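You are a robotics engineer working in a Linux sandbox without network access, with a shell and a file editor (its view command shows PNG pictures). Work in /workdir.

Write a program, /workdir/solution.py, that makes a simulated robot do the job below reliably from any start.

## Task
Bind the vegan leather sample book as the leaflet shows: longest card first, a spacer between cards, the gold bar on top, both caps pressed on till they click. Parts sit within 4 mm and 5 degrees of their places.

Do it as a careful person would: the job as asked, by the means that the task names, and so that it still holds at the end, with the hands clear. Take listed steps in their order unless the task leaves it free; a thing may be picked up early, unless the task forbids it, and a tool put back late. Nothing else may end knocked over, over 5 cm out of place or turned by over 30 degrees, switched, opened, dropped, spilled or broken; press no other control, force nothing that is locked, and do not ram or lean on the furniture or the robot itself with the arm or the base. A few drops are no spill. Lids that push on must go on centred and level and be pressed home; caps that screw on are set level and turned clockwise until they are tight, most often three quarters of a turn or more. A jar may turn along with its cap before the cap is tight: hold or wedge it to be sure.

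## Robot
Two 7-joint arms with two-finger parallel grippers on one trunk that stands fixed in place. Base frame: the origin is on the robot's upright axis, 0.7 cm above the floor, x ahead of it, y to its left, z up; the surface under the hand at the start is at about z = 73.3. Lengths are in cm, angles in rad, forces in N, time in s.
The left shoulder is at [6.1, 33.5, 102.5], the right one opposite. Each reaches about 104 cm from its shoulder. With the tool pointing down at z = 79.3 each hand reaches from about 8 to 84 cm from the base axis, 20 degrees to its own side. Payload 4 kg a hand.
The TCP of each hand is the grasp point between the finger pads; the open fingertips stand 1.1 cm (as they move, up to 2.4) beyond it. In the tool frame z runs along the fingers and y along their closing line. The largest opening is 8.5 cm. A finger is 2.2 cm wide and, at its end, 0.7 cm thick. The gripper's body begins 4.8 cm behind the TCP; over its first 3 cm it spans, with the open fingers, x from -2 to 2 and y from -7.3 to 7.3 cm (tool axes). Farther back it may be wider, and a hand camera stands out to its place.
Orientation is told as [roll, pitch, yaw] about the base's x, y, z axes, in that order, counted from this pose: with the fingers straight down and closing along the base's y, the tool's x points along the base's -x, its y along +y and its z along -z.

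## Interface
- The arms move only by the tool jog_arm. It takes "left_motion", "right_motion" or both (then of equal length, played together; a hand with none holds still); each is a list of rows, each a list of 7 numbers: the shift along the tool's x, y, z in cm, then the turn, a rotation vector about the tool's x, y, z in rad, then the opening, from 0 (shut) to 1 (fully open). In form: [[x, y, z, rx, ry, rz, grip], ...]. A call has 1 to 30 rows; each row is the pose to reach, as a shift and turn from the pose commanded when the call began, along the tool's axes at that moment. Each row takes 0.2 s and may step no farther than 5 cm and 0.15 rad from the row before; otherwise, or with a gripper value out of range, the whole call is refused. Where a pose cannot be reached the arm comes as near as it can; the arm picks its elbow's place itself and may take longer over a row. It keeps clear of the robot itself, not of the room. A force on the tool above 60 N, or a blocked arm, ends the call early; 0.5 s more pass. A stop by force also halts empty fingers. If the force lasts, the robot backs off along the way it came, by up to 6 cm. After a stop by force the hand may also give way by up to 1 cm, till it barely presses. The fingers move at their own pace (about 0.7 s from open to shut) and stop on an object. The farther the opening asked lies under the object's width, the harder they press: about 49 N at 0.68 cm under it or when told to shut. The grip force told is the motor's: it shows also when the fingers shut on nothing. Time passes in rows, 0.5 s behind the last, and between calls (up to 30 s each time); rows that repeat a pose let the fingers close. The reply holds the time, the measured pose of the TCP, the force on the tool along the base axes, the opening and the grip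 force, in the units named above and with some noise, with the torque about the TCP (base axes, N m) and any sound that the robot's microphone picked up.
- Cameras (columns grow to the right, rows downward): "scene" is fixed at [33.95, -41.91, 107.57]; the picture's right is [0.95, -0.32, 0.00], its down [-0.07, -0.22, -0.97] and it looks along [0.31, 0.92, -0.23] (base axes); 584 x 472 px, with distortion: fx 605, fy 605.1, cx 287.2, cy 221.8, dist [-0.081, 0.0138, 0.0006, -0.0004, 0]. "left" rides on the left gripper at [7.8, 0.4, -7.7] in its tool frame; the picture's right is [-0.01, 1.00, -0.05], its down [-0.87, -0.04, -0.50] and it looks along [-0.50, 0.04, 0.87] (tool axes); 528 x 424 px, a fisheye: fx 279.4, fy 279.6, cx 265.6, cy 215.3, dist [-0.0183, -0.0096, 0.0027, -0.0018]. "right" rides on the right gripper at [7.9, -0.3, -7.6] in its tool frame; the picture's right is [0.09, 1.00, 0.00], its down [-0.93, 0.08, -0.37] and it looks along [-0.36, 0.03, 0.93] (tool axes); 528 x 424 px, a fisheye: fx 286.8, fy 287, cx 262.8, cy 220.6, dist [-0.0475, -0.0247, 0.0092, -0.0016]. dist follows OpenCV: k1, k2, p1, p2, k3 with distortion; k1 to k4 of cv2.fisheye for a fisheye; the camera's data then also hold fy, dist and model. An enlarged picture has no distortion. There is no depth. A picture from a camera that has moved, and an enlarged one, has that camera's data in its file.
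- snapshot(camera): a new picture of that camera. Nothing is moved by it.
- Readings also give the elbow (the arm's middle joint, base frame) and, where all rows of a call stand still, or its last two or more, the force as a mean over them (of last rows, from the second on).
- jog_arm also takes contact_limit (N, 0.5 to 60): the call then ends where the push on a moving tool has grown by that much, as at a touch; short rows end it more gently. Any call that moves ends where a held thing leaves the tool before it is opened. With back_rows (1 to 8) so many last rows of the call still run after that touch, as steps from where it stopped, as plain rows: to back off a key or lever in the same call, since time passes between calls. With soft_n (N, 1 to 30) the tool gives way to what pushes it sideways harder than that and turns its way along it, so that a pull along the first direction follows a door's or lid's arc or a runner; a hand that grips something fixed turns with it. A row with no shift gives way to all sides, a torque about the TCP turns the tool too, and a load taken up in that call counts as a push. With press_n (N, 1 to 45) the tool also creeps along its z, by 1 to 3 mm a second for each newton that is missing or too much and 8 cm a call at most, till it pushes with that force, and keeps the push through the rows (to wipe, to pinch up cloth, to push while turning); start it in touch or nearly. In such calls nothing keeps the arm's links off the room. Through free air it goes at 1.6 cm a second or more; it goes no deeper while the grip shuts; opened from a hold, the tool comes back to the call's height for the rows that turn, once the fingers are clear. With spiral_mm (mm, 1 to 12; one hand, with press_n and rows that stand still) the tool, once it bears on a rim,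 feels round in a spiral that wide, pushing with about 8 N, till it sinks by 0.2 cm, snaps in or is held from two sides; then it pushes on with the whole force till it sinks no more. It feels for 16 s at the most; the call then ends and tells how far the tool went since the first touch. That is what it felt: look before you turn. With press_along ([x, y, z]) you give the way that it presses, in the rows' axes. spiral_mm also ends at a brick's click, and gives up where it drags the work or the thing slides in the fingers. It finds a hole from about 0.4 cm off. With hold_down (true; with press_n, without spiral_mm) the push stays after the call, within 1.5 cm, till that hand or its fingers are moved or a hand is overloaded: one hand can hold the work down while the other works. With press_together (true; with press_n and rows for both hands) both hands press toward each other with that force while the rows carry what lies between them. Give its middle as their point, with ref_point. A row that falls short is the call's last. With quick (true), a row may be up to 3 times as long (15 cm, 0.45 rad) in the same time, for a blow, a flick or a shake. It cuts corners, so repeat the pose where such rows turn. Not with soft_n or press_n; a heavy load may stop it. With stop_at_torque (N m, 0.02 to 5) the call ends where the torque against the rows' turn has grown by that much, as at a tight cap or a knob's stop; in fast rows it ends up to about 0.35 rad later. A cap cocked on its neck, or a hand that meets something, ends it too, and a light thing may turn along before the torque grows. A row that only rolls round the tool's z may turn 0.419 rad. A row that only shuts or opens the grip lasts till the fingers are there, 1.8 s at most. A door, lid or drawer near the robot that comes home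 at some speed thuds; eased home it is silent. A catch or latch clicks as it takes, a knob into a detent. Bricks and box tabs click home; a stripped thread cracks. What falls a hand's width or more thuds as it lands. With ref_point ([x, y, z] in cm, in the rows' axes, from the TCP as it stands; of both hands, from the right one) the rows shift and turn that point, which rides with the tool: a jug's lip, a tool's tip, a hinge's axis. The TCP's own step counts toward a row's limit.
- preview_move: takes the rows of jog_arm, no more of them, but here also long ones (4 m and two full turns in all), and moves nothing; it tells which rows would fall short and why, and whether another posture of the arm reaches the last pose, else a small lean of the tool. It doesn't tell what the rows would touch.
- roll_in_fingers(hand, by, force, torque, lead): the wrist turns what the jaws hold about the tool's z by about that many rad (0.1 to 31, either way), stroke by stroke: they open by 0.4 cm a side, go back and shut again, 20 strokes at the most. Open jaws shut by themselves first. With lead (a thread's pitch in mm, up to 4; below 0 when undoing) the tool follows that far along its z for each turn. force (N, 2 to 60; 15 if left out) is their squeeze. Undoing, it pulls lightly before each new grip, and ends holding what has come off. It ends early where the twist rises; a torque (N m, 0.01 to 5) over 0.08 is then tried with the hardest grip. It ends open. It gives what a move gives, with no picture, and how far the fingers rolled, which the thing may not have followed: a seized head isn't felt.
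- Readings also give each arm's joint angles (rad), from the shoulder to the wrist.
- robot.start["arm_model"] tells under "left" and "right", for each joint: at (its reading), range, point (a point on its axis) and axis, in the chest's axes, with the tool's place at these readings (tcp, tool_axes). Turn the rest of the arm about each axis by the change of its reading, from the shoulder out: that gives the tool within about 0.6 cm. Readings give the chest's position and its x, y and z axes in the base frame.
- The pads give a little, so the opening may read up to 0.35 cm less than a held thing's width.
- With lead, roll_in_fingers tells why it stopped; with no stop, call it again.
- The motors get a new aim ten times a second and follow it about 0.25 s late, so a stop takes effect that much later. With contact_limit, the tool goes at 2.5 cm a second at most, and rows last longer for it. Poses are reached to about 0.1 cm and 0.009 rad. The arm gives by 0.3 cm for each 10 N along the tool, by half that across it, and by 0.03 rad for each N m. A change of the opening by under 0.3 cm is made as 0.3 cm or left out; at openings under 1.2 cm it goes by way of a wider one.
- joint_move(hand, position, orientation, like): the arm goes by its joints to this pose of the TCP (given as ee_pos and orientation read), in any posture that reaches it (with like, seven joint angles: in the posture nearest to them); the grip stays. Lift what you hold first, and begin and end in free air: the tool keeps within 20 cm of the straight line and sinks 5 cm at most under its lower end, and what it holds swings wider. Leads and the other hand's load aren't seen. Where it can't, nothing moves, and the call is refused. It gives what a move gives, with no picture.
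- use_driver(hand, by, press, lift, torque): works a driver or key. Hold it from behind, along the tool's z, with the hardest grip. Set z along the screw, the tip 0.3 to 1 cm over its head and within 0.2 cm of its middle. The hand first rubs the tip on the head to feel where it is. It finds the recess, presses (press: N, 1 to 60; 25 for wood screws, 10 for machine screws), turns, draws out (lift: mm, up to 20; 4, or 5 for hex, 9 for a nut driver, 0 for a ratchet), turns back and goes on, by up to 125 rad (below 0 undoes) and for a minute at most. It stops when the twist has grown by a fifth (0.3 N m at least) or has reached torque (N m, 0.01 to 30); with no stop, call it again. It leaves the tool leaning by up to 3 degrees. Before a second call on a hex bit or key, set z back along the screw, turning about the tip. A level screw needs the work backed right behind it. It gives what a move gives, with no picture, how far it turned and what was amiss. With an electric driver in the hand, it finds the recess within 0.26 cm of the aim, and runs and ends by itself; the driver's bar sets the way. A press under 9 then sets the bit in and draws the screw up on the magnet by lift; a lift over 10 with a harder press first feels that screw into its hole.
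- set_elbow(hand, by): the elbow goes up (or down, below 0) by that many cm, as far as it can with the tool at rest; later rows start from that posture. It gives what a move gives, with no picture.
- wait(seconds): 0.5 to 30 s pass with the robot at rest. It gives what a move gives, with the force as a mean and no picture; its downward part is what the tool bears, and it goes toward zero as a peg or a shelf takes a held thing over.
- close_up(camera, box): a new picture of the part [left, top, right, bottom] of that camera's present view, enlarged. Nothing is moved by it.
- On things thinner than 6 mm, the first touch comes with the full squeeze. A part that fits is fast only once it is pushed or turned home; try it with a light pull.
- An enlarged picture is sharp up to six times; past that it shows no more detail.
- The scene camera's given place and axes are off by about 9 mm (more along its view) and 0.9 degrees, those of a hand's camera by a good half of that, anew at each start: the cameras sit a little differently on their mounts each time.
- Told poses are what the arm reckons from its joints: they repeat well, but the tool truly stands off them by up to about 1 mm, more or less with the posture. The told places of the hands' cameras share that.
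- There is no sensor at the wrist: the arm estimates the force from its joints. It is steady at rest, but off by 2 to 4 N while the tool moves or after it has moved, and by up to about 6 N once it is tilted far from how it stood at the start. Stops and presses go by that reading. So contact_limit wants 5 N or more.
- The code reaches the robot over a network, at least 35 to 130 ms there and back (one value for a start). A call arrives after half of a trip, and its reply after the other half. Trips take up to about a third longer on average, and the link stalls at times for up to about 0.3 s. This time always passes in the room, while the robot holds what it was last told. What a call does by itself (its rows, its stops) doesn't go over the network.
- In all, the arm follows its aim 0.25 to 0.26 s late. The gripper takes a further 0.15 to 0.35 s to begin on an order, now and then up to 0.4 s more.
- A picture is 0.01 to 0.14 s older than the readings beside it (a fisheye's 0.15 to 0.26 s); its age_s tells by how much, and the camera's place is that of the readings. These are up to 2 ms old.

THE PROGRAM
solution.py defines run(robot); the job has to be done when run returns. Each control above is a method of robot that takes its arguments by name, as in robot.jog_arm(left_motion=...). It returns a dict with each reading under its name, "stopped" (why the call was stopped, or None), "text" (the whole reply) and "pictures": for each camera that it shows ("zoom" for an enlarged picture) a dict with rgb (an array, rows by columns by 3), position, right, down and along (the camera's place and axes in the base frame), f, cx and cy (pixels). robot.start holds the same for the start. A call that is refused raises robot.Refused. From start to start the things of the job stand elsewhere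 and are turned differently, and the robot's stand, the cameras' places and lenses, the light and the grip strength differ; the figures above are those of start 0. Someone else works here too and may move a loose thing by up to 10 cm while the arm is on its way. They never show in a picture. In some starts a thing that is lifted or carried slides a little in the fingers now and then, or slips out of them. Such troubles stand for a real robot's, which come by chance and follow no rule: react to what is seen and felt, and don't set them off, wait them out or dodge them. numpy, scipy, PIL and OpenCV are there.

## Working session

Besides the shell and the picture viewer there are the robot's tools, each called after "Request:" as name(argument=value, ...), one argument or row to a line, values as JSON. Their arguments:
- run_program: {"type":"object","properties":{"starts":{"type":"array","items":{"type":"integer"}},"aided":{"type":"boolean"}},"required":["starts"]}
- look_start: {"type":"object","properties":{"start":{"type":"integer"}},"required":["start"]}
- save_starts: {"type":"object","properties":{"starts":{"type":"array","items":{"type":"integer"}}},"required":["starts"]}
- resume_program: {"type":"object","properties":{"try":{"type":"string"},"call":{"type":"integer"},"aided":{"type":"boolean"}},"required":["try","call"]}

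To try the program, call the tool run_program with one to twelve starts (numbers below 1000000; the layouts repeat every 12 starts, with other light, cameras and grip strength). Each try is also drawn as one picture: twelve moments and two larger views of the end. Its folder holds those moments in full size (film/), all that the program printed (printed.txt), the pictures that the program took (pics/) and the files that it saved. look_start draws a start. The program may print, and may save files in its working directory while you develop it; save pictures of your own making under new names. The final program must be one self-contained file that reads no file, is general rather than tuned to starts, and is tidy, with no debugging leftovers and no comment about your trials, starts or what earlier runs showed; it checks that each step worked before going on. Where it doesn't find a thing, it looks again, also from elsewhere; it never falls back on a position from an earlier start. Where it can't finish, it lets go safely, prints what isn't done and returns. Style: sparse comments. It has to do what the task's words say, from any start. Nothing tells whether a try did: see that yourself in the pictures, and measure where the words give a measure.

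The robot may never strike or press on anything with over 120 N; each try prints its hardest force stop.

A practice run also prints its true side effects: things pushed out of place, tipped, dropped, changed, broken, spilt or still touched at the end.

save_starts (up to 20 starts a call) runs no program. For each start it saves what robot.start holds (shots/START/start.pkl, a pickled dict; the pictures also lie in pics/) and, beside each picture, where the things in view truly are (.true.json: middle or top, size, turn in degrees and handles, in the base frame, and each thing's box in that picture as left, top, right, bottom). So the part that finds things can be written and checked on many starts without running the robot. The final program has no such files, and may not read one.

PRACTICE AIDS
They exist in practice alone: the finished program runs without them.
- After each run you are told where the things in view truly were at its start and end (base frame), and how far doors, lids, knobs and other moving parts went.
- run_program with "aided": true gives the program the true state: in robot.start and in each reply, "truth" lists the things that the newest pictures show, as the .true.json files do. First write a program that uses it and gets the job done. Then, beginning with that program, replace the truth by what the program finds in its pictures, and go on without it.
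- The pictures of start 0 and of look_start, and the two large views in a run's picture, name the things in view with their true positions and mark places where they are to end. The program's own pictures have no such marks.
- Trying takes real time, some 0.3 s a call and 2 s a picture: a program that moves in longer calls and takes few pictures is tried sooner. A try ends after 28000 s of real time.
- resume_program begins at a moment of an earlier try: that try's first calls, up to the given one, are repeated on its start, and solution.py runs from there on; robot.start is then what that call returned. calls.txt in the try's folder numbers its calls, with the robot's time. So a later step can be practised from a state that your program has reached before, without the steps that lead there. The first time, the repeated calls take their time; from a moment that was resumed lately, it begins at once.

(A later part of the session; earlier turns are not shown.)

Request:
run_program(
  starts=[125,126,127,128,129,130,131,132,133,134,135,136],
)

```text
start 125: the program ran to its end; ended at 794 s after 549 calls; force stops 0; side effects: none; picture: runs/031_start125/film.png
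truly, at the start (base frame, cm): sample book base middle [75.2, 43.6, 77.5], turned -86.0 degrees; cork sample card middle [71.0, 72.6, 75.6], turned -86.0 degrees; spacer strip middle [53.3, 52.5, 75.4], turned 177.0 degrees; vinyl sample card middle [74.3, 30.0, 75.6], turned -94.0 degrees; spacer strip middle [53.9, 47.6, 75.4], turned -17.0 degrees; pineapple sample card middle [74.3, 21.2, 75.6], turned -94.0 degrees; spacer strip middle [54.3, 43.1, 75.4], turned 179.0 degrees; grape sample card middle [73.7, 64.1, 75.6], turned -86.0 degrees; spacer strip middle [54.9, 38.4, 75.4], turned -175.0 degrees; cactus sample card middle [57.9, 31.2, 75.7], turned -94.0 degrees; spacer strip middle [60.9, 53.2, 75.4], turned -159.0 degrees; mushroom sample card middle [56.0, 71.6, 75.6], turned -86.0 degrees; spacer strip middle [61.0, 48.8, 75.4], turned 1.0 degrees; algae sample card middle [58.6, 22.4, 75.6], turned -94.0 degrees; spacer strip middle [61.8, 43.8, 75.4], turned -177.0 degrees; apple sample card middle [57.9, 63.0, 75.6], turned -86.0 degrees
truly, at the end (base frame, cm): sample book base middle [78.2, 44.4, 77.5], turned -86.0 degrees; cork sample card middle [78.1, 44.4, 75.7], turned -86.0 degrees; spacer strip middle [85.1, 44.9, 77.6], turned 94.0 degrees; vinyl sample card middle [78.7, 44.5, 76.3], turned -86.0 degrees; spacer strip middle [85.0, 45.0, 75.9], turned 94.0 degrees; pineapple sample card middle [79.4, 44.6, 76.9], turned -86.0 degrees; spacer strip middle [85.0, 44.9, 78.8], turned 94.0 degrees; grape sample card middle [80.2, 44.6, 77.4], turned -86.0 degrees; spacer strip middle [85.0, 45.0, 79.3], turned -86.0 degrees; cactus sample card middle [80.9, 44.6, 78.0], turned -86.0 degrees; spacer strip middle [85.1, 45.0, 77.0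], turned -86.0 degrees; mushroom sample card middle [81.5, 44.6, 78.6], turned -86.0 degrees; spacer strip middle [85.0, 45.0, 76.4], turned -86.0 degrees; algae sample card middle [82.2, 44.8, 79.2], turned -86.0 degrees; spacer strip middle [85.0, 45.0, 78.2], turned 94.0 degrees; apple sample card middle [82.9, 44.8, 79.8], turned -86.0 degrees

start 126: the program ran to its end; ended at 803 s after 573 calls; force stops 0; side effects: none; picture: runs/031_start126/film.png
truly, at the start (base frame, cm): sample book base middle [74.8, 40.9, 77.4], turned -75.0 degrees; cork sample card middle [70.9, 65.2, 75.6], turned -93.0 degrees; spacer strip middle [53.0, 50.8, 75.6], turned -5.0 degrees; vinyl sample card middle [70.4, 24.3, 75.6], turned -100.0 degrees; spacer strip middle [52.4, 46.3, 75.6], turned 177.0 degrees; pineapple sample card middle [69.5, 15.0, 75.6], turned -100.0 degrees; spacer strip middle [52.0, 41.4, 75.6], turned -173.0 degrees; grape sample card middle [72.4, 55.8, 75.6], turned -93.0 degrees; spacer strip middle [52.0, 36.6, 75.6], turned -20.0 degrees; cactus sample card middle [55.7, 26.8, 75.6], turned -100.0 degrees; spacer strip middle [59.7, 50.2, 75.6], turned 174.0 degrees; mushroom sample card middle [57.3, 65.9, 75.6], turned -93.0 degrees; spacer strip middle [59.2, 45.5, 75.6], turned 168.0 degrees; algae sample card middle [55.4, 17.4, 75.6], turned -100.0 degrees; spacer strip middle [58.9, 40.3, 75.6], turned -2.0 degrees; apple sample card middle [58.1, 56.5, 75.6], turned -93.0 degrees
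truly, at the end (base frame, cm): sample book base middle [72.3, 41.9, 77.4], turned -74.0 degrees; cork sample card middle [72.2, 41.9, 75.8], turned -74.0 degrees; spacer strip middle [78.3, 43.6, 77.0], turned -74.0 degrees; vinyl sample card middle [72.8, 42.1, 76.3], turned -74.0 degrees; spacer strip middle [78.3, 43.6, 78.0], turned 106.0 degrees; pineapple sample card middle [73.3, 42.2, 76.8], turned -74.0 degrees; spacer strip middle [78.3, 43.6, 75.9], turned 106.0 degrees; grape sample card middle [74.0, 42.4, 77.3], turned -74.0 degrees; spacer strip middle [78.3, 43.6, 77.5], turned -74.0 degrees; cactus sample card middle [74.6, 42.5, 77.8], turned -74.0 degrees; spacer strip middle [78.3, 43.6, 76.4], turned 106.0 degrees; mushroom sample card middle [75.2, 42.7, 78.4], turned -74.0 degrees; spacer strip middle [78.3, 43.6, 79.1], turned 106.0 degrees; algae sample card middle [75.8, 42.9, 78.9], turned -74.0 degrees; spacer strip middle [78.3, 43.6, 78.5], turned -74.0 degrees; apple sample card middle [76.4, 43.1, 79.4], turned -74.0 degrees

start 127: the program ran to its end; ended at 850 s after 601 calls; force stops 0; side effects: none; picture: runs/031_start127/film.png
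truly, at the start (base frame, cm): sample book base middle [76.4, 45.9, 77.4], turned -165.0 degrees; cork sample card middle [68.5, 75.3, 75.7], turned -81.0 degrees; spacer strip middle [49.4, 53.2, 75.5], turned -155.0 degrees; vinyl sample card middle [65.5, 31.1, 75.7], turned -85.0 degrees; spacer strip middle [50.4, 47.7, 75.5], turned -168.0 degrees; pineapple sample card middle [66.9, 22.0, 75.7], turned -85.0 degrees; spacer strip middle [51.2, 43.6, 75.5], turned 19.0 degrees; grape sample card middle [71.9, 66.6, 75.7], turned -81.0 degrees; spacer strip middle [52.6, 38.6, 75.5], turned -11.0 degrees; cactus sample card middle [49.2, 29.7, 75.7], turned -85.0 degrees; spacer strip middle [57.0, 55.0, 75.5], turned 178.0 degrees; mushroom sample card middle [53.7, 73.0, 75.7], turned -81.0 degrees; spacer strip middle [57.8, 50.1, 75.5], turned -176.0 degrees; algae sample card middle [51.3, 20.7, 75.7], turned -85.0 degrees; spacer strip middle [58.8, 45.0, 75.5], turned 13.0 degrees; apple sample card middle [56.4, 64.2, 75.7], turned -81.0 degrees
truly, at the end (base frame, cm): sample book base middle [76.8, 45.8, 77.4], turned -166.0 degrees; cork sample card middle [76.7, 45.9, 75.8], turned -166.0 degrees; spacer strip middle [78.3, 39.7, 78.0], turned -165.0 degrees; vinyl sample card middle [76.9, 45.2, 76.3], turned -166.0 degrees; spacer strip middle [78.2, 39.7, 76.4], turned -166.0 degrees; pineapple sample card middle [77.0, 44.7, 76.8], turned -166.0 degrees; spacer strip middle [78.3, 39.7, 77.0], turned 14.0 degrees; grape sample card middle [77.1, 44.0, 77.3], turned -166.0 degrees; spacer strip middle [78.3, 39.7, 79.1], turned 14.0 degrees; cactus sample card middle [77.3, 43.4, 77.9], turned -166.0 degrees; spacer strip middle [78.3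, 39.6, 78.6], turned -165.0 degrees; mushroom sample card middle [77.5, 42.8, 78.4], turned -165.0 degrees; spacer strip middle [78.3, 39.7, 77.5], turned -166.0 degrees; algae sample card middle [77.6, 42.2, 78.9], turned -165.0 degrees; spacer strip middle [78.3, 39.7, 75.9], turned 14.0 degrees; apple sample card middle [77.9, 41.6, 79.5], turned -166.0 degrees

start 128: the program ran to its end; ended at 748 s after 538 calls; force stops 0; side effects: none; picture: runs/031_start128/film.png
truly, at the start (base frame, cm): sample book base middle [71.4, 50.2, 78.6], turned -175.0 degrees; cork sample card middle [67.0, 73.2, 76.9], turned -93.0 degrees; spacer strip middle [45.3, 54.8, 76.8], turned 24.0 degrees; vinyl sample card middle [69.1, 35.5, 76.9], turned -80.0 degrees; spacer strip middle [47.3, 50.3, 76.8], turned 14.0 degrees; pineapple sample card middle [71.3, 27.1, 76.9], turned -80.0 degrees; spacer strip middle [49.1, 44.6, 76.8], turned 20.0 degrees; grape sample card middle [68.5, 64.5, 76.9], turned -93.0 degrees; spacer strip middle [50.9, 39.7, 76.8], turned 18.0 degrees; cactus sample card middle [53.9, 32.8, 76.9], turned -80.0 degrees; spacer strip middle [51.6, 57.6, 76.8], turned -163.0 degrees; mushroom sample card middle [52.8, 73.9, 76.9], turned -93.0 degrees; spacer strip middle [53.7, 52.6, 76.8], turned 41.0 degrees; algae sample card middle [56.6, 24.5, 76.9], turned -80.0 degrees; spacer strip middle [55.7, 47.2, 76.8], turned -137.0 degrees; apple sample card middle [53.7, 65.2, 76.9], turned -93.0 degrees
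truly, at the end (base frame, cm): sample book base middle [71.3, 50.2, 78.6], turned -176.0 degrees; cork sample card middle [71.3, 50.4, 77.0], turned -176.0 degrees; spacer strip middle [71.8, 44.1, 79.7], turned 4.0 degrees; vinyl sample card middle [71.3, 49.7, 77.5], turned -176.0 degrees; spacer strip middle [71.8, 44.0, 79.2], turned 4.0 degrees; pineapple sample card middle [71.4, 49.1, 78.0], turned -176.0 degrees; spacer strip middle [71.8, 44.0, 77.6], turned 5.0 degrees; grape sample card middle [71.4, 48.4, 78.5], turned -176.0 degrees; spacer strip middle [71.8, 44.1, 77.1], turned 4.0 degrees; cactus sample card middle [71.5, 47.8, 79.1], turned -176.0 degrees; spacer strip middle [71.8, 44.0, 80.3], turned -175.0 degrees; mushroom sample card middle [71.6, 47.2, 79.6], turned -175.0 degrees; spacer strip middle [71.8, 44.0, 78.7], turned 4.0 degrees; algae sample card middle [71.6, 46.6, 80.1], turned -176.0 degrees; spacer strip middle [71.8, 44.0, 78.2], turned -176.0 degrees; apple sample card middle [71.6, 45.9, 80.6], turned -175.0 degrees

start 129: the program ran to its end; ended at 840 s after 607 calls; force stops 0; side effects: none; picture: runs/031_start129/film.png
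truly, at the start (base frame, cm): sample book base middle [66.9, 51.9, 77.3], turned -103.0 degrees; cork sample card middle [69.9, 78.5, 75.7], turned -91.0 degrees; spacer strip middle [43.1, 58.9, 75.5], turned 9.0 degrees; vinyl sample card middle [70.2, 34.7, 75.7], turned -84.0 degrees; spacer strip middle [42.8, 53.7, 75.5], turned -12.0 degrees; pineapple sample card middle [71.8, 25.1, 75.7], turned -84.0 degrees; spacer strip middle [42.3, 48.7, 75.5], turned -7.0 degrees; grape sample card middle [71.6, 68.8, 75.7], turned -91.0 degrees; spacer strip middle [42.3, 43.8, 75.5], turned -4.0 degrees; cactus sample card middle [55.7, 33.3, 75.7], turned -84.0 degrees; spacer strip middle [50.6, 58.4, 75.5], turned -173.0 degrees; mushroom sample card middle [56.6, 78.7, 75.7], turned -91.0 degrees; spacer strip middle [50.4, 53.3, 75.5], turned 24.0 degrees; algae sample card middle [57.9, 23.7, 75.7], turned -84.0 degrees; spacer strip middle [49.3, 48.5, 75.5], turned -176.0 degrees; apple sample card middle [57.6, 69.0, 75.7], turned -91.0 degrees
truly, at the end (base frame, cm): sample book base middle [66.9, 51.9, 77.3], turned -103.0 degrees; cork sample card middle [66.8, 51.9, 75.7], turned -102.0 degrees; spacer strip middle [72.9, 50.5, 76.4], turned 77.0 degrees; vinyl sample card middle [67.4, 51.8, 76.2], turned -103.0 degrees; spacer strip middle [73.0, 50.5, 78.0], turned 77.0 degrees; pineapple sample card middle [68.0, 51.6, 76.7], turned -103.0 degrees; spacer strip middle [73.0, 50.5, 79.0], turned 78.0 degrees; grape sample card middle [68.6, 51.5, 77.3], turned -103.0 degrees; spacer strip middle [73.0, 50.5, 77.4], turned 77.0 degrees; cactus sample card middle [69.2, 51.3, 77.8], turned -103.0 degrees; spacer strip middle [72.9, 50.5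, 76.9], turned -103.0 degrees; mushroom sample card middle [69.8, 51.2, 78.3], turned -102.0 degrees; spacer strip middle [73.0, 50.5, 75.8], turned 77.0 degrees; algae sample card middle [70.5, 51.1, 78.8], turned -102.0 degrees; spacer strip middle [72.9, 50.5, 78.5], turned -102.0 degrees; apple sample card middle [71.1, 50.9, 79.4], turned -102.0 degrees

start 130: the program ran to its end; ended at 814 s after 567 calls; force stops 0; side effects: none; picture: runs/031_start130/film.png
truly, at the start (base frame, cm): sample book base middle [68.4, 55.4, 78.4], turned -86.0 degrees; cork sample card middle [70.0, 79.2, 76.4], turned -86.0 degrees; spacer strip middle [43.8, 58.4, 76.4], turned -172.0 degrees; vinyl sample card middle [69.3, 38.4, 76.4], turned -84.0 degrees; spacer strip middle [43.8, 53.2, 76.4], turned 174.0 degrees; pineapple sample card middle [70.8, 29.7, 76.4], turned -84.0 degrees; spacer strip middle [44.4, 48.5, 76.4], turned 2.0 degrees; grape sample card middle [72.5, 70.5, 76.4], turned -86.0 degrees; spacer strip middle [44.6, 44.3, 76.4], turned 170.0 degrees; cactus sample card middle [54.5, 37.0, 76.4], turned -84.0 degrees; spacer strip middle [50.9, 58.4, 76.4], turned 178.0 degrees; mushroom sample card middle [56.4, 78.2, 76.4], turned -86.0 degrees; spacer strip middle [51.4, 54.3, 76.4], turned 2.0 degrees; algae sample card middle [56.6, 28.3, 76.4], turned -84.0 degrees; spacer strip middle [51.5, 49.3, 76.4], turned 5.0 degrees; apple sample card middle [58.2, 69.5, 76.4], turned -86.0 degrees
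truly, at the end (base frame, cm): sample book base middle [68.6, 55.4, 78.4], turned -86.0 degrees; cork sample card middle [68.5, 55.4, 76.7], turned -86.0 degrees; spacer strip middle [75.3, 55.8, 80.3], turned -86.0 degrees; vinyl sample card middle [69.2, 55.5, 77.3], turned -86.0 degrees; spacer strip middle [75.3, 55.9, 77.4], turned 94.0 degrees; pineapple sample card middle [69.9, 55.5, 77.8], turned -86.0 degrees; spacer strip middle [75.4, 55.9, 78.5], turned -86.0 degrees; grape sample card middle [70.6, 55.5, 78.4], turned -86.0 degrees; spacer strip middle [75.4, 55.9, 79.1], turned -86.0 degrees; cactus sample card middle [71.3, 55.6, 78.9], turned -86.0 degrees; spacer strip middle [75.4, 55.9, 79.7], turned 94.0 degrees; mushroom sample card middle [71.9, 55.7, 79.5], turned -86.0 degrees; spacer strip middle [75.3, 55.8, 76.8], turned -86.0 degrees; algae sample card middle [72.6, 55.6, 80.1], turned -86.0 degrees; spacer strip middle [75.4, 55.9, 78.0], turned 94.0 degrees; apple sample card middle [73.2, 55.7, 80.7], turned -86.0 degrees

start 131: the program ran to its end; ended at 738 s after 533 calls; force stops 0; side effects: none; picture: runs/031_start131/film.png
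truly, at the start (base frame, cm): sample book base middle [70.0, 46.5, 78.0], turned -101.0 degrees; cork sample card middle [64.7, 73.6, 76.6], turned -96.0 degrees; spacer strip middle [45.8, 53.8, 76.3], turned 11.0 degrees; vinyl sample card middle [68.6, 31.7, 76.6], turned -87.0 degrees; spacer strip middle [46.9, 49.1, 76.3], turned 14.0 degrees; pineapple sample card middle [69.6, 22.4, 76.6], turned -87.0 degrees; spacer strip middle [48.1, 43.6, 76.3], turned -157.0 degrees; grape sample card middle [65.5, 64.0, 76.6], turned -96.0 degrees; spacer strip middle [48.3, 38.3, 76.3], turned 20.0 degrees; cactus sample card middle [53.9, 31.0, 76.6], turned -87.0 degrees; spacer strip middle [53.1, 54.9, 76.3], turned -10.0 degrees; mushroom sample card middle [51.3, 75.1, 76.6], turned -96.0 degrees; spacer strip middle [53.8, 50.1, 76.3], turned 32.0 degrees; algae sample card middle [55.5, 21.7, 76.6], turned -87.0 degrees; spacer strip middle [55.6, 44.9, 76.3], turned 35.0 degrees; apple sample card middle [51.4, 65.6, 76.6], turned -96.0 degrees
truly, at the end (base frame, cm): sample book base middle [70.0, 46.5, 78.0], turned -101.0 degrees; cork sample card middle [69.9, 46.6, 76.4], turned -102.0 degrees; spacer strip middle [76.0, 45.3, 78.1], turned 79.0 degrees; vinyl sample card middle [70.5, 46.4, 76.9], turned -101.0 degrees; spacer strip middle [75.9, 45.3, 79.7], turned 79.0 degrees; pineapple sample card middle [71.1, 46.3, 77.5], turned -101.0 degrees; spacer strip middle [75.9, 45.3, 77.1], turned -101.0 degrees; grape sample card middle [71.7, 46.2, 78.0], turned -101.0 degrees; spacer strip middle [76.0, 45.3, 77.6], turned 79.0 degrees; cactus sample card middle [72.3, 46.0, 78.5], turned -101.0 degrees; spacer strip middle [76.0, 45.3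, 78.6], turned 78.0 degrees; mushroom sample card middle [72.9, 46.0, 79.0], turned -101.0 degrees; spacer strip middle [76.0, 45.3, 79.1], turned 79.0 degrees; algae sample card middle [73.6, 45.8, 79.5], turned -101.0 degrees; spacer strip middle [75.9, 45.3, 76.6], turned 79.0 degrees; apple sample card middle [74.1, 45.7, 80.0], turned -101.0 degrees

start 132: the program ran to its end; ended at 743 s after 537 calls; force stops 0; side effects: none; picture: runs/031_start132/film.png
truly, at the start (base frame, cm): sample book base middle [80.7, 35.2, 76.9], turned -86.0 degrees; cork sample card middle [74.2, 61.5, 75.3], turned -111.0 degrees; spacer strip middle [60.4, 45.5, 75.2], turned -23.0 degrees; vinyl sample card middle [71.4, 20.1, 75.3], turned -107.0 degrees; spacer strip middle [58.8, 41.4, 75.2], turned -16.0 degrees; pineapple sample card middle [69.3, 11.1, 75.3], turned -107.0 degrees; spacer strip middle [57.0, 37.3, 75.2], turned -11.0 degrees; grape sample card middle [72.7, 52.2, 75.3], turned -111.0 degrees; spacer strip middle [55.4, 32.4, 75.2], turned 174.0 degrees; cactus sample card middle [57.1, 24.5, 75.3], turned -107.0 degrees; spacer strip middle [67.3, 42.8, 75.2], turned -12.0 degrees; mushroom sample card middle [61.4, 66.4, 75.3], turned -111.0 degrees; spacer strip middle [65.0, 38.3, 75.2], turned 164.0 degrees; algae sample card middle [55.6, 15.3, 75.3], turned -107.0 degrees; spacer strip middle [63.4, 33.9, 75.2], turned 147.0 degrees; apple sample card middle [59.2, 57.4, 75.3], turned -111.0 degrees
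truly, at the end (base frame, cm): sample book base middle [81.0, 35.2, 76.9], turned -86.0 degrees; cork sample card middle [80.9, 35.2, 75.3], turned -86.0 degrees; spacer strip middle [87.4, 35.6, 77.1], turned -86.0 degrees; vinyl sample card middle [81.5, 35.3, 75.8], turned -86.0 degrees; spacer strip middle [87.3, 35.7, 78.7], turned -86.0 degrees; pineapple sample card middle [82.1, 35.3, 76.4], turned -86.0 degrees; spacer strip middle [87.3, 35.6, 76.0], turned -86.0 degrees; grape sample card middle [82.8, 35.3, 76.9], turned -86.0 degrees; spacer strip middle [87.4, 35.6, 75.4], turned 94.0 degrees; cactus sample card middle [83.4, 35.4, 77.4], turned -86.0 degrees; spacer strip middle [87.3, 35.6, 77.6], turned -86.0 degrees; mushroom sample card middle [84.0, 35.4, 78.0], turned -86.0 degrees; spacer strip middle [87.3, 35.6, 78.1], turned 94.0 degrees; algae sample card middle [84.7, 35.5, 78.5], turned -86.0 degrees; spacer strip middle [87.3, 35.7, 76.5], turned 94.0 degrees; apple sample card middle [85.3, 35.5, 79.1], turned -86.0 degrees

start 133: the program ran to its end; ended at 1054 s after 716 calls; force stops 0; side effects: none; picture: runs/031_start133/film.png
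truly, at the start (base frame, cm): sample book base middle [76.3, 41.0, 78.1], turned -83.0 degrees; cork sample card middle [71.2, 65.7, 76.6], turned -89.0 degrees; spacer strip middle [54.2, 48.8, 76.5], turned -16.0 degrees; vinyl sample card middle [69.9, 22.0, 76.6], turned -103.0 degrees; spacer strip middle [52.6, 43.6, 76.5], turned -20.0 degrees; pineapple sample card middle [68.4, 13.1, 76.6], turned -103.0 degrees; spacer strip middle [51.0, 39.2, 76.5], turned -34.0 degrees; grape sample card middle [73.3, 56.7, 76.6], turned -89.0 degrees; spacer strip middle [49.6, 34.9, 76.5], turned -2.0 degrees; cactus sample card middle [55.6, 25.3, 76.6], turned -103.0 degrees; spacer strip middle [61.2, 46.4, 76.5], turned 147.0 degrees; mushroom sample card middle [57.8, 65.4, 76.6], turned -89.0 degrees; spacer strip middle [59.5, 42.1, 76.5], turned -14.0 degrees; algae sample card middle [54.8, 16.3, 76.6], turned -103.0 degrees; spacer strip middle [57.6, 36.9, 76.5], turned 172.0 degrees; apple sample card middle [59.2, 56.4, 76.6], turned -89.0 degrees
truly, at the end (base frame, cm): sample book base middle [76.9, 41.0, 78.1], turned -83.0 degrees; cork sample card middle [76.8, 41.0, 76.6], turned -83.0 degrees; spacer strip middle [82.9, 41.7, 77.2], turned -83.0 degrees; vinyl sample card middle [77.5, 41.1, 77.1], turned -83.0 degrees; spacer strip middle [82.9, 41.7, 78.7], turned -83.0 degrees; pineapple sample card middle [78.0, 41.1, 77.6], turned -83.0 degrees; spacer strip middle [82.9, 41.7, 79.8], turned -83.0 degrees; grape sample card middle [78.7, 41.2, 78.1], turned -83.0 degrees; spacer strip middle [82.9, 41.8, 77.7], turned -83.0 degrees; cactus sample card middle [79.2, 41.3, 78.6], turned -83.0 degrees; spacer strip middle [82.9, 41.7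, 76.7], turned 97.0 degrees; mushroom sample card middle [79.8, 41.3, 79.1], turned -83.0 degrees; spacer strip middle [82.9, 41.7, 78.2], turned -83.0 degrees; algae sample card middle [80.4, 41.4, 79.6], turned -83.0 degrees; spacer strip middle [82.9, 41.7, 79.3], turned 97.0 degrees; apple sample card middle [81.0, 41.5, 80.1], turned -83.0 degrees

start 134: the program ran to its end; ended at 956 s after 675 calls; force stops 0; side effects: none; picture: runs/031_start134/film.png
truly, at the start (base frame, cm): sample book base middle [71.7, 49.5, 77.4], turned -109.0 degrees; cork sample card middle [67.7, 73.0, 75.6], turned -93.0 degrees; spacer strip middle [48.5, 55.4, 75.3], turned -153.0 degrees; vinyl sample card middle [68.8, 31.6, 75.6], turned -84.0 degrees; spacer strip middle [48.6, 49.8, 75.3], turned 164.0 degrees; pineapple sample card middle [70.4, 22.3, 75.6], turned -84.0 degrees; spacer strip middle [48.3, 45.0, 75.3], turned 175.0 degrees; grape sample card middle [69.3, 63.5, 75.6], turned -93.0 degrees; spacer strip middle [48.0, 39.3, 75.3], turned 179.0 degrees; cactus sample card middle [52.1, 29.9, 75.6], turned -84.0 degrees; spacer strip middle [56.2, 55.5, 75.3], turned 171.0 degrees; mushroom sample card middle [52.4, 73.7, 75.6], turned -93.0 degrees; spacer strip middle [56.4, 50.1, 75.3], turned 5.0 degrees; algae sample card middle [54.4, 20.7, 75.6], turned -84.0 degrees; spacer strip middle [56.3, 44.2, 75.3], turned 174.0 degrees; apple sample card middle [53.3, 64.3, 75.6], turned -93.0 degrees
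truly, at the end (base frame, cm): sample book base middle [74.4, 42.8, 77.4], turned -110.0 degrees; cork sample card middle [74.3, 42.9, 75.7], turned -110.0 degrees; spacer strip middle [80.7, 40.5, 76.9], turned 70.0 degrees; vinyl sample card middle [75.0, 42.7, 76.2], turned -110.0 degrees; spacer strip middle [80.7, 40.5, 78.1], turned -110.0 degrees; pineapple sample card middle [75.6, 42.4, 76.8], turned -110.0 degrees; spacer strip middle [80.7, 40.5, 75.8], turned -110.0 degrees; grape sample card middle [76.2, 42.2, 77.3], turned -110.0 degrees; spacer strip middle [80.7, 40.5, 79.2], turned -110.0 degrees; cactus sample card middle [76.8, 41.9, 77.9], turned -110.0 degrees; spacer strip middle [80.7, 40.5, 77.5], turned -110.0 degrees; mushroom sample card middle [77.4, 41.7, 78.4], turned -110.0 degrees; spacer strip middle [80.7, 40.4, 78.6], turned 70.0 degrees; algae sample card middle [78.1, 41.5, 79.0], turned -110.0 degrees; spacer strip middle [80.7, 40.5, 76.4], turned -111.0 degrees; apple sample card middle [78.7, 41.3, 79.6], turned -110.0 degrees

start 135: the program ran to its end; ended at 805 s after 568 calls; force stops 0; side effects: none; picture: runs/031_start135/film.png
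truly, at the start (base frame, cm): sample book base middle [69.3, 52.2, 77.5], turned -75.0 degrees; cork sample card middle [55.6, 79.7, 75.9], turned -70.0 degrees; spacer strip middle [47.2, 56.1, 76.0], turned -154.0 degrees; vinyl sample card middle [69.6, 37.0, 75.9], turned -78.0 degrees; spacer strip middle [48.5, 51.6, 76.0], turned -164.0 degrees; pineapple sample card middle [72.1, 28.9, 75.9], turned -78.0 degrees; spacer strip middle [48.7, 46.9, 76.0], turned 7.0 degrees; grape sample card middle [60.5, 72.5, 75.9], turned -70.0 degrees; spacer strip middle [49.0, 42.6, 76.0], turned -4.0 degrees; cactus sample card middle [53.4, 33.6, 75.9], turned -78.0 degrees; spacer strip middle [55.4, 57.0, 76.0], turned 155.0 degrees; mushroom sample card middle [41.4, 74.4, 75.9], turned -70.0 degrees; spacer strip middle [55.4, 53.0, 76.0], turned -22.0 degrees; algae sample card middle [56.5, 25.6, 75.9], turned -78.0 degrees; spacer strip middle [56.3, 48.3, 76.0], turned -16.0 degrees; apple sample card middle [45.6, 67.0, 75.9], turned -70.0 degrees
truly, at the end (base frame, cm): sample book base middle [69.3, 52.2, 77.5], turned -76.0 degrees; cork sample card middle [69.2, 52.2, 76.0], turned -75.0 degrees; spacer strip middle [75.1, 53.7, 78.2], turned -76.0 degrees; vinyl sample card middle [69.8, 52.3, 76.5], turned -76.0 degrees; spacer strip middle [75.1, 53.6, 79.2], turned -76.0 degrees; pineapple sample card middle [70.4, 52.5, 77.0], turned -76.0 degrees; spacer strip middle [75.1, 53.7, 78.7], turned -76.0 degrees; grape sample card middle [70.9, 52.6, 77.5], turned -76.0 degrees; spacer strip middle [75.1, 53.7, 77.7], turned -76.0 degrees; cactus sample card middle [71.6, 52.8, 78.0], turned -76.0 degrees; spacer strip middle [75.1, 53.7,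 76.1], turned 104.0 degrees; mushroom sample card middle [72.1, 52.9, 78.5], turned -76.0 degrees; spacer strip middle [75.1, 53.7, 76.6], turned -76.0 degrees; algae sample card middle [72.7, 53.0, 79.0], turned -76.0 degrees; spacer strip middle [75.1, 53.7, 77.1], turned -76.0 degrees; apple sample card middle [73.3, 53.2, 79.5], turned -76.0 degrees

start 136: the program ran to its end; ended at 867 s after 583 calls; force stops 0; side effects: none; picture: runs/031_start136/film.png
truly, at the start (base frame, cm): sample book base middle [81.1, 36.5, 78.1], turned -105.0 degrees; cork sample card middle [81.9, 65.2, 76.4], turned -81.0 degrees; spacer strip middle [55.4, 46.0, 76.2], turned 177.0 degrees; vinyl sample card middle [72.4, 21.7, 76.4], turned -98.0 degrees; spacer strip middle [55.8, 41.2, 76.2], turned 21.0 degrees; pineapple sample card middle [71.8, 12.7, 76.4], turned -98.0 degrees; spacer strip middle [55.7, 36.3, 76.2], turned -8.0 degrees; grape sample card middle [85.2, 56.6, 76.4], turned -81.0 degrees; spacer strip middle [56.2, 30.9, 76.2], turned 176.0 degrees; cactus sample card middle [57.0, 24.0, 76.4], turned -98.0 degrees; spacer strip middle [63.1, 46.9, 76.2], turned 165.0 degrees; mushroom sample card middle [67.8, 63.1, 76.4], turned -81.0 degrees; spacer strip middle [62.9, 41.3, 76.2], turned 180.0 degrees; algae sample card middle [57.0, 14.9, 76.4], turned -98.0 degrees; spacer strip middle [63.8, 36.5, 76.2], turned 11.0 degrees; apple sample card middle [70.5, 54.4, 76.4], turned -81.0 degrees
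truly, at the end (base frame, cm): sample book base middle [81.1, 36.6, 78.1], turned -104.0 degrees; cork sample card middle [81.0, 36.6, 76.5], turned -104.0 degrees; spacer strip middle [87.5, 35.0, 77.1], turned -106.0 degrees; vinyl sample card middle [81.7, 36.5, 77.0], turned -104.0 degrees; spacer strip middle [87.5, 35.0, 79.9], turned 75.0 degrees; pineapple sample card middle [82.3, 36.3, 77.5], turned -104.0 degrees; spacer strip middle [87.4, 35.1, 77.7], turned 76.0 degrees; grape sample card middle [82.9, 36.2, 78.1], turned -104.0 degrees; spacer strip middle [87.5, 35.1, 78.2], turned -104.0 degrees; cactus sample card middle [83.6, 36.0, 78.6], turned -104.0 degrees; spacer strip middle [87.4, 35.0, 78.8], turned -104.0 degrees; mushroom sample card middle [84.2, 35.9, 79.2], turned -104.0 degrees; spacer strip middle [87.4, 35.0, 79.3], turned -104.0 degrees; algae sample card middle [84.8, 35.7, 79.7], turned -104.0 degrees; spacer strip middle [87.4, 35.1, 76.6], turned -104.0 degrees; apple sample card middle [85.4, 35.6, 80.3], turned -104.0 degrees
```

```bash
cd /workdir && ls && ls runs* 2>/dev/null | tail -20; cat tmp/ev.py; python3 tmp/ev.py 031 900
```

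```text
__pycache__
build.sh
lib0.py
pics
release.py
runs
shots
solution.py
src
start0
tmp
029_start119
029_start120
030_start119
030_start120
030_start121
030_start122
030_start123
030_start124
031_start125
031_start126
031_start127
031_start128
031_start129
031_start130
031_start131
031_start132
031_start133
031_start134
031_start135
031_start136
import sys,glob,re
AB={'it slipped out of the fingers':'slip','it was not found':'notfound','the fingers met something':'met','the fingers missed it':'missed','it cannot be taken as it lies':'cannot','it did not stay where it was seen':'notstay'}
for d in sorted(glob.glob('/workdir/runs/%s_start*'%sys.argv[1]),key=lambda d:int(d.split('start')[1])):
    t=open(d+'/printed.txt').read();out=[];cur=last='';n=0
    def add(s):
        global last
        if cur!=last: out.append('|'+cur); last=cur
        out.append(f'{n}:{s}')
    for l in t.splitlines():
        m=re.match(r'  #(\d+)',l)
        if m: n=m.group(1)
        if l.startswith('====='): cur=l[6:].replace(' ','')
        elif l.startswith('TROUBLE'):
            if not out or 'DROP' not in out[-1]: add(AB.get(l[8:],l[8:40]))
        elif l.startswith('STRAY') and 'cap' in l: add(l[7:10].upper())
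        elif l.startswith('STRAY'): add('stray('+','.join(str(round(float(x))) for x in re.search(r'tilt (\S+) (\S+)',l).groups())+')')
        elif l.startswith('rescue'): add('r'+l[7:10])
        elif l.startswith('NOT'): add('NT')
        elif l.startswith('The book'): out.append('DONE')
        elif l.startswith('DROP'): add(l[:8].replace(' ',''))
        elif l.startswith(('AGAIN','Traceback','clicked False','Stopped','DRAW','NUDGE')) or 'Error' in l or 'Trouble:' in l or 'REFUSED' in l: add(l[:44].strip())
        elif 'stopped' in l and not (cur.startswith('cap') and 'force' in l): add('STOP'+l.split("stopped")[1].split(":")[-1][4:16])
        if 'heard' in l and m and 'snap' not in l: add(l[l.index("heard")+7:][:8])
    s=' '.join(out); N=int(sys.argv[2]) if len(sys.argv)>2 else 700
    print(d.split('start')[-1],n,s[:N]+(' ...' if len(s)>N else ''))
125 549 DONE
126 573 |cap8 521:AGAIN cap False 527:AGAIN cap False 533:AGAIN cap False DONE
127 601 |card7 434:notfound 475:stray(0,1) 476:r4.3 DONE
128 538 DONE
129 607 |card5 324:notfound 367:stray(0,0) |cap8 539:notstay 551:CAP DONE
130 567 |cap8 554:clicked False DONE
131 533 DONE
132 537 DONE
133 716 |spacer4 309:slip 389:notfound 402:stray(0,0) 403:r4.5 413:STOP force on th |spacer5 482:STOP held thing  482:slip 496:stray(6,0) 497:r4.5 505:missed 520:stray(0,0) 521:r4.1 530:STOP force on th DONE
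134 675 |cap8 605:met 648:CAP DONE
135 568 |cap8 516:clicked False 555:clicked False DONE
136 583 |spacer0 88:STOP held thing  88:slip 102:stray(0,0) 103:r2.7 DONE
```

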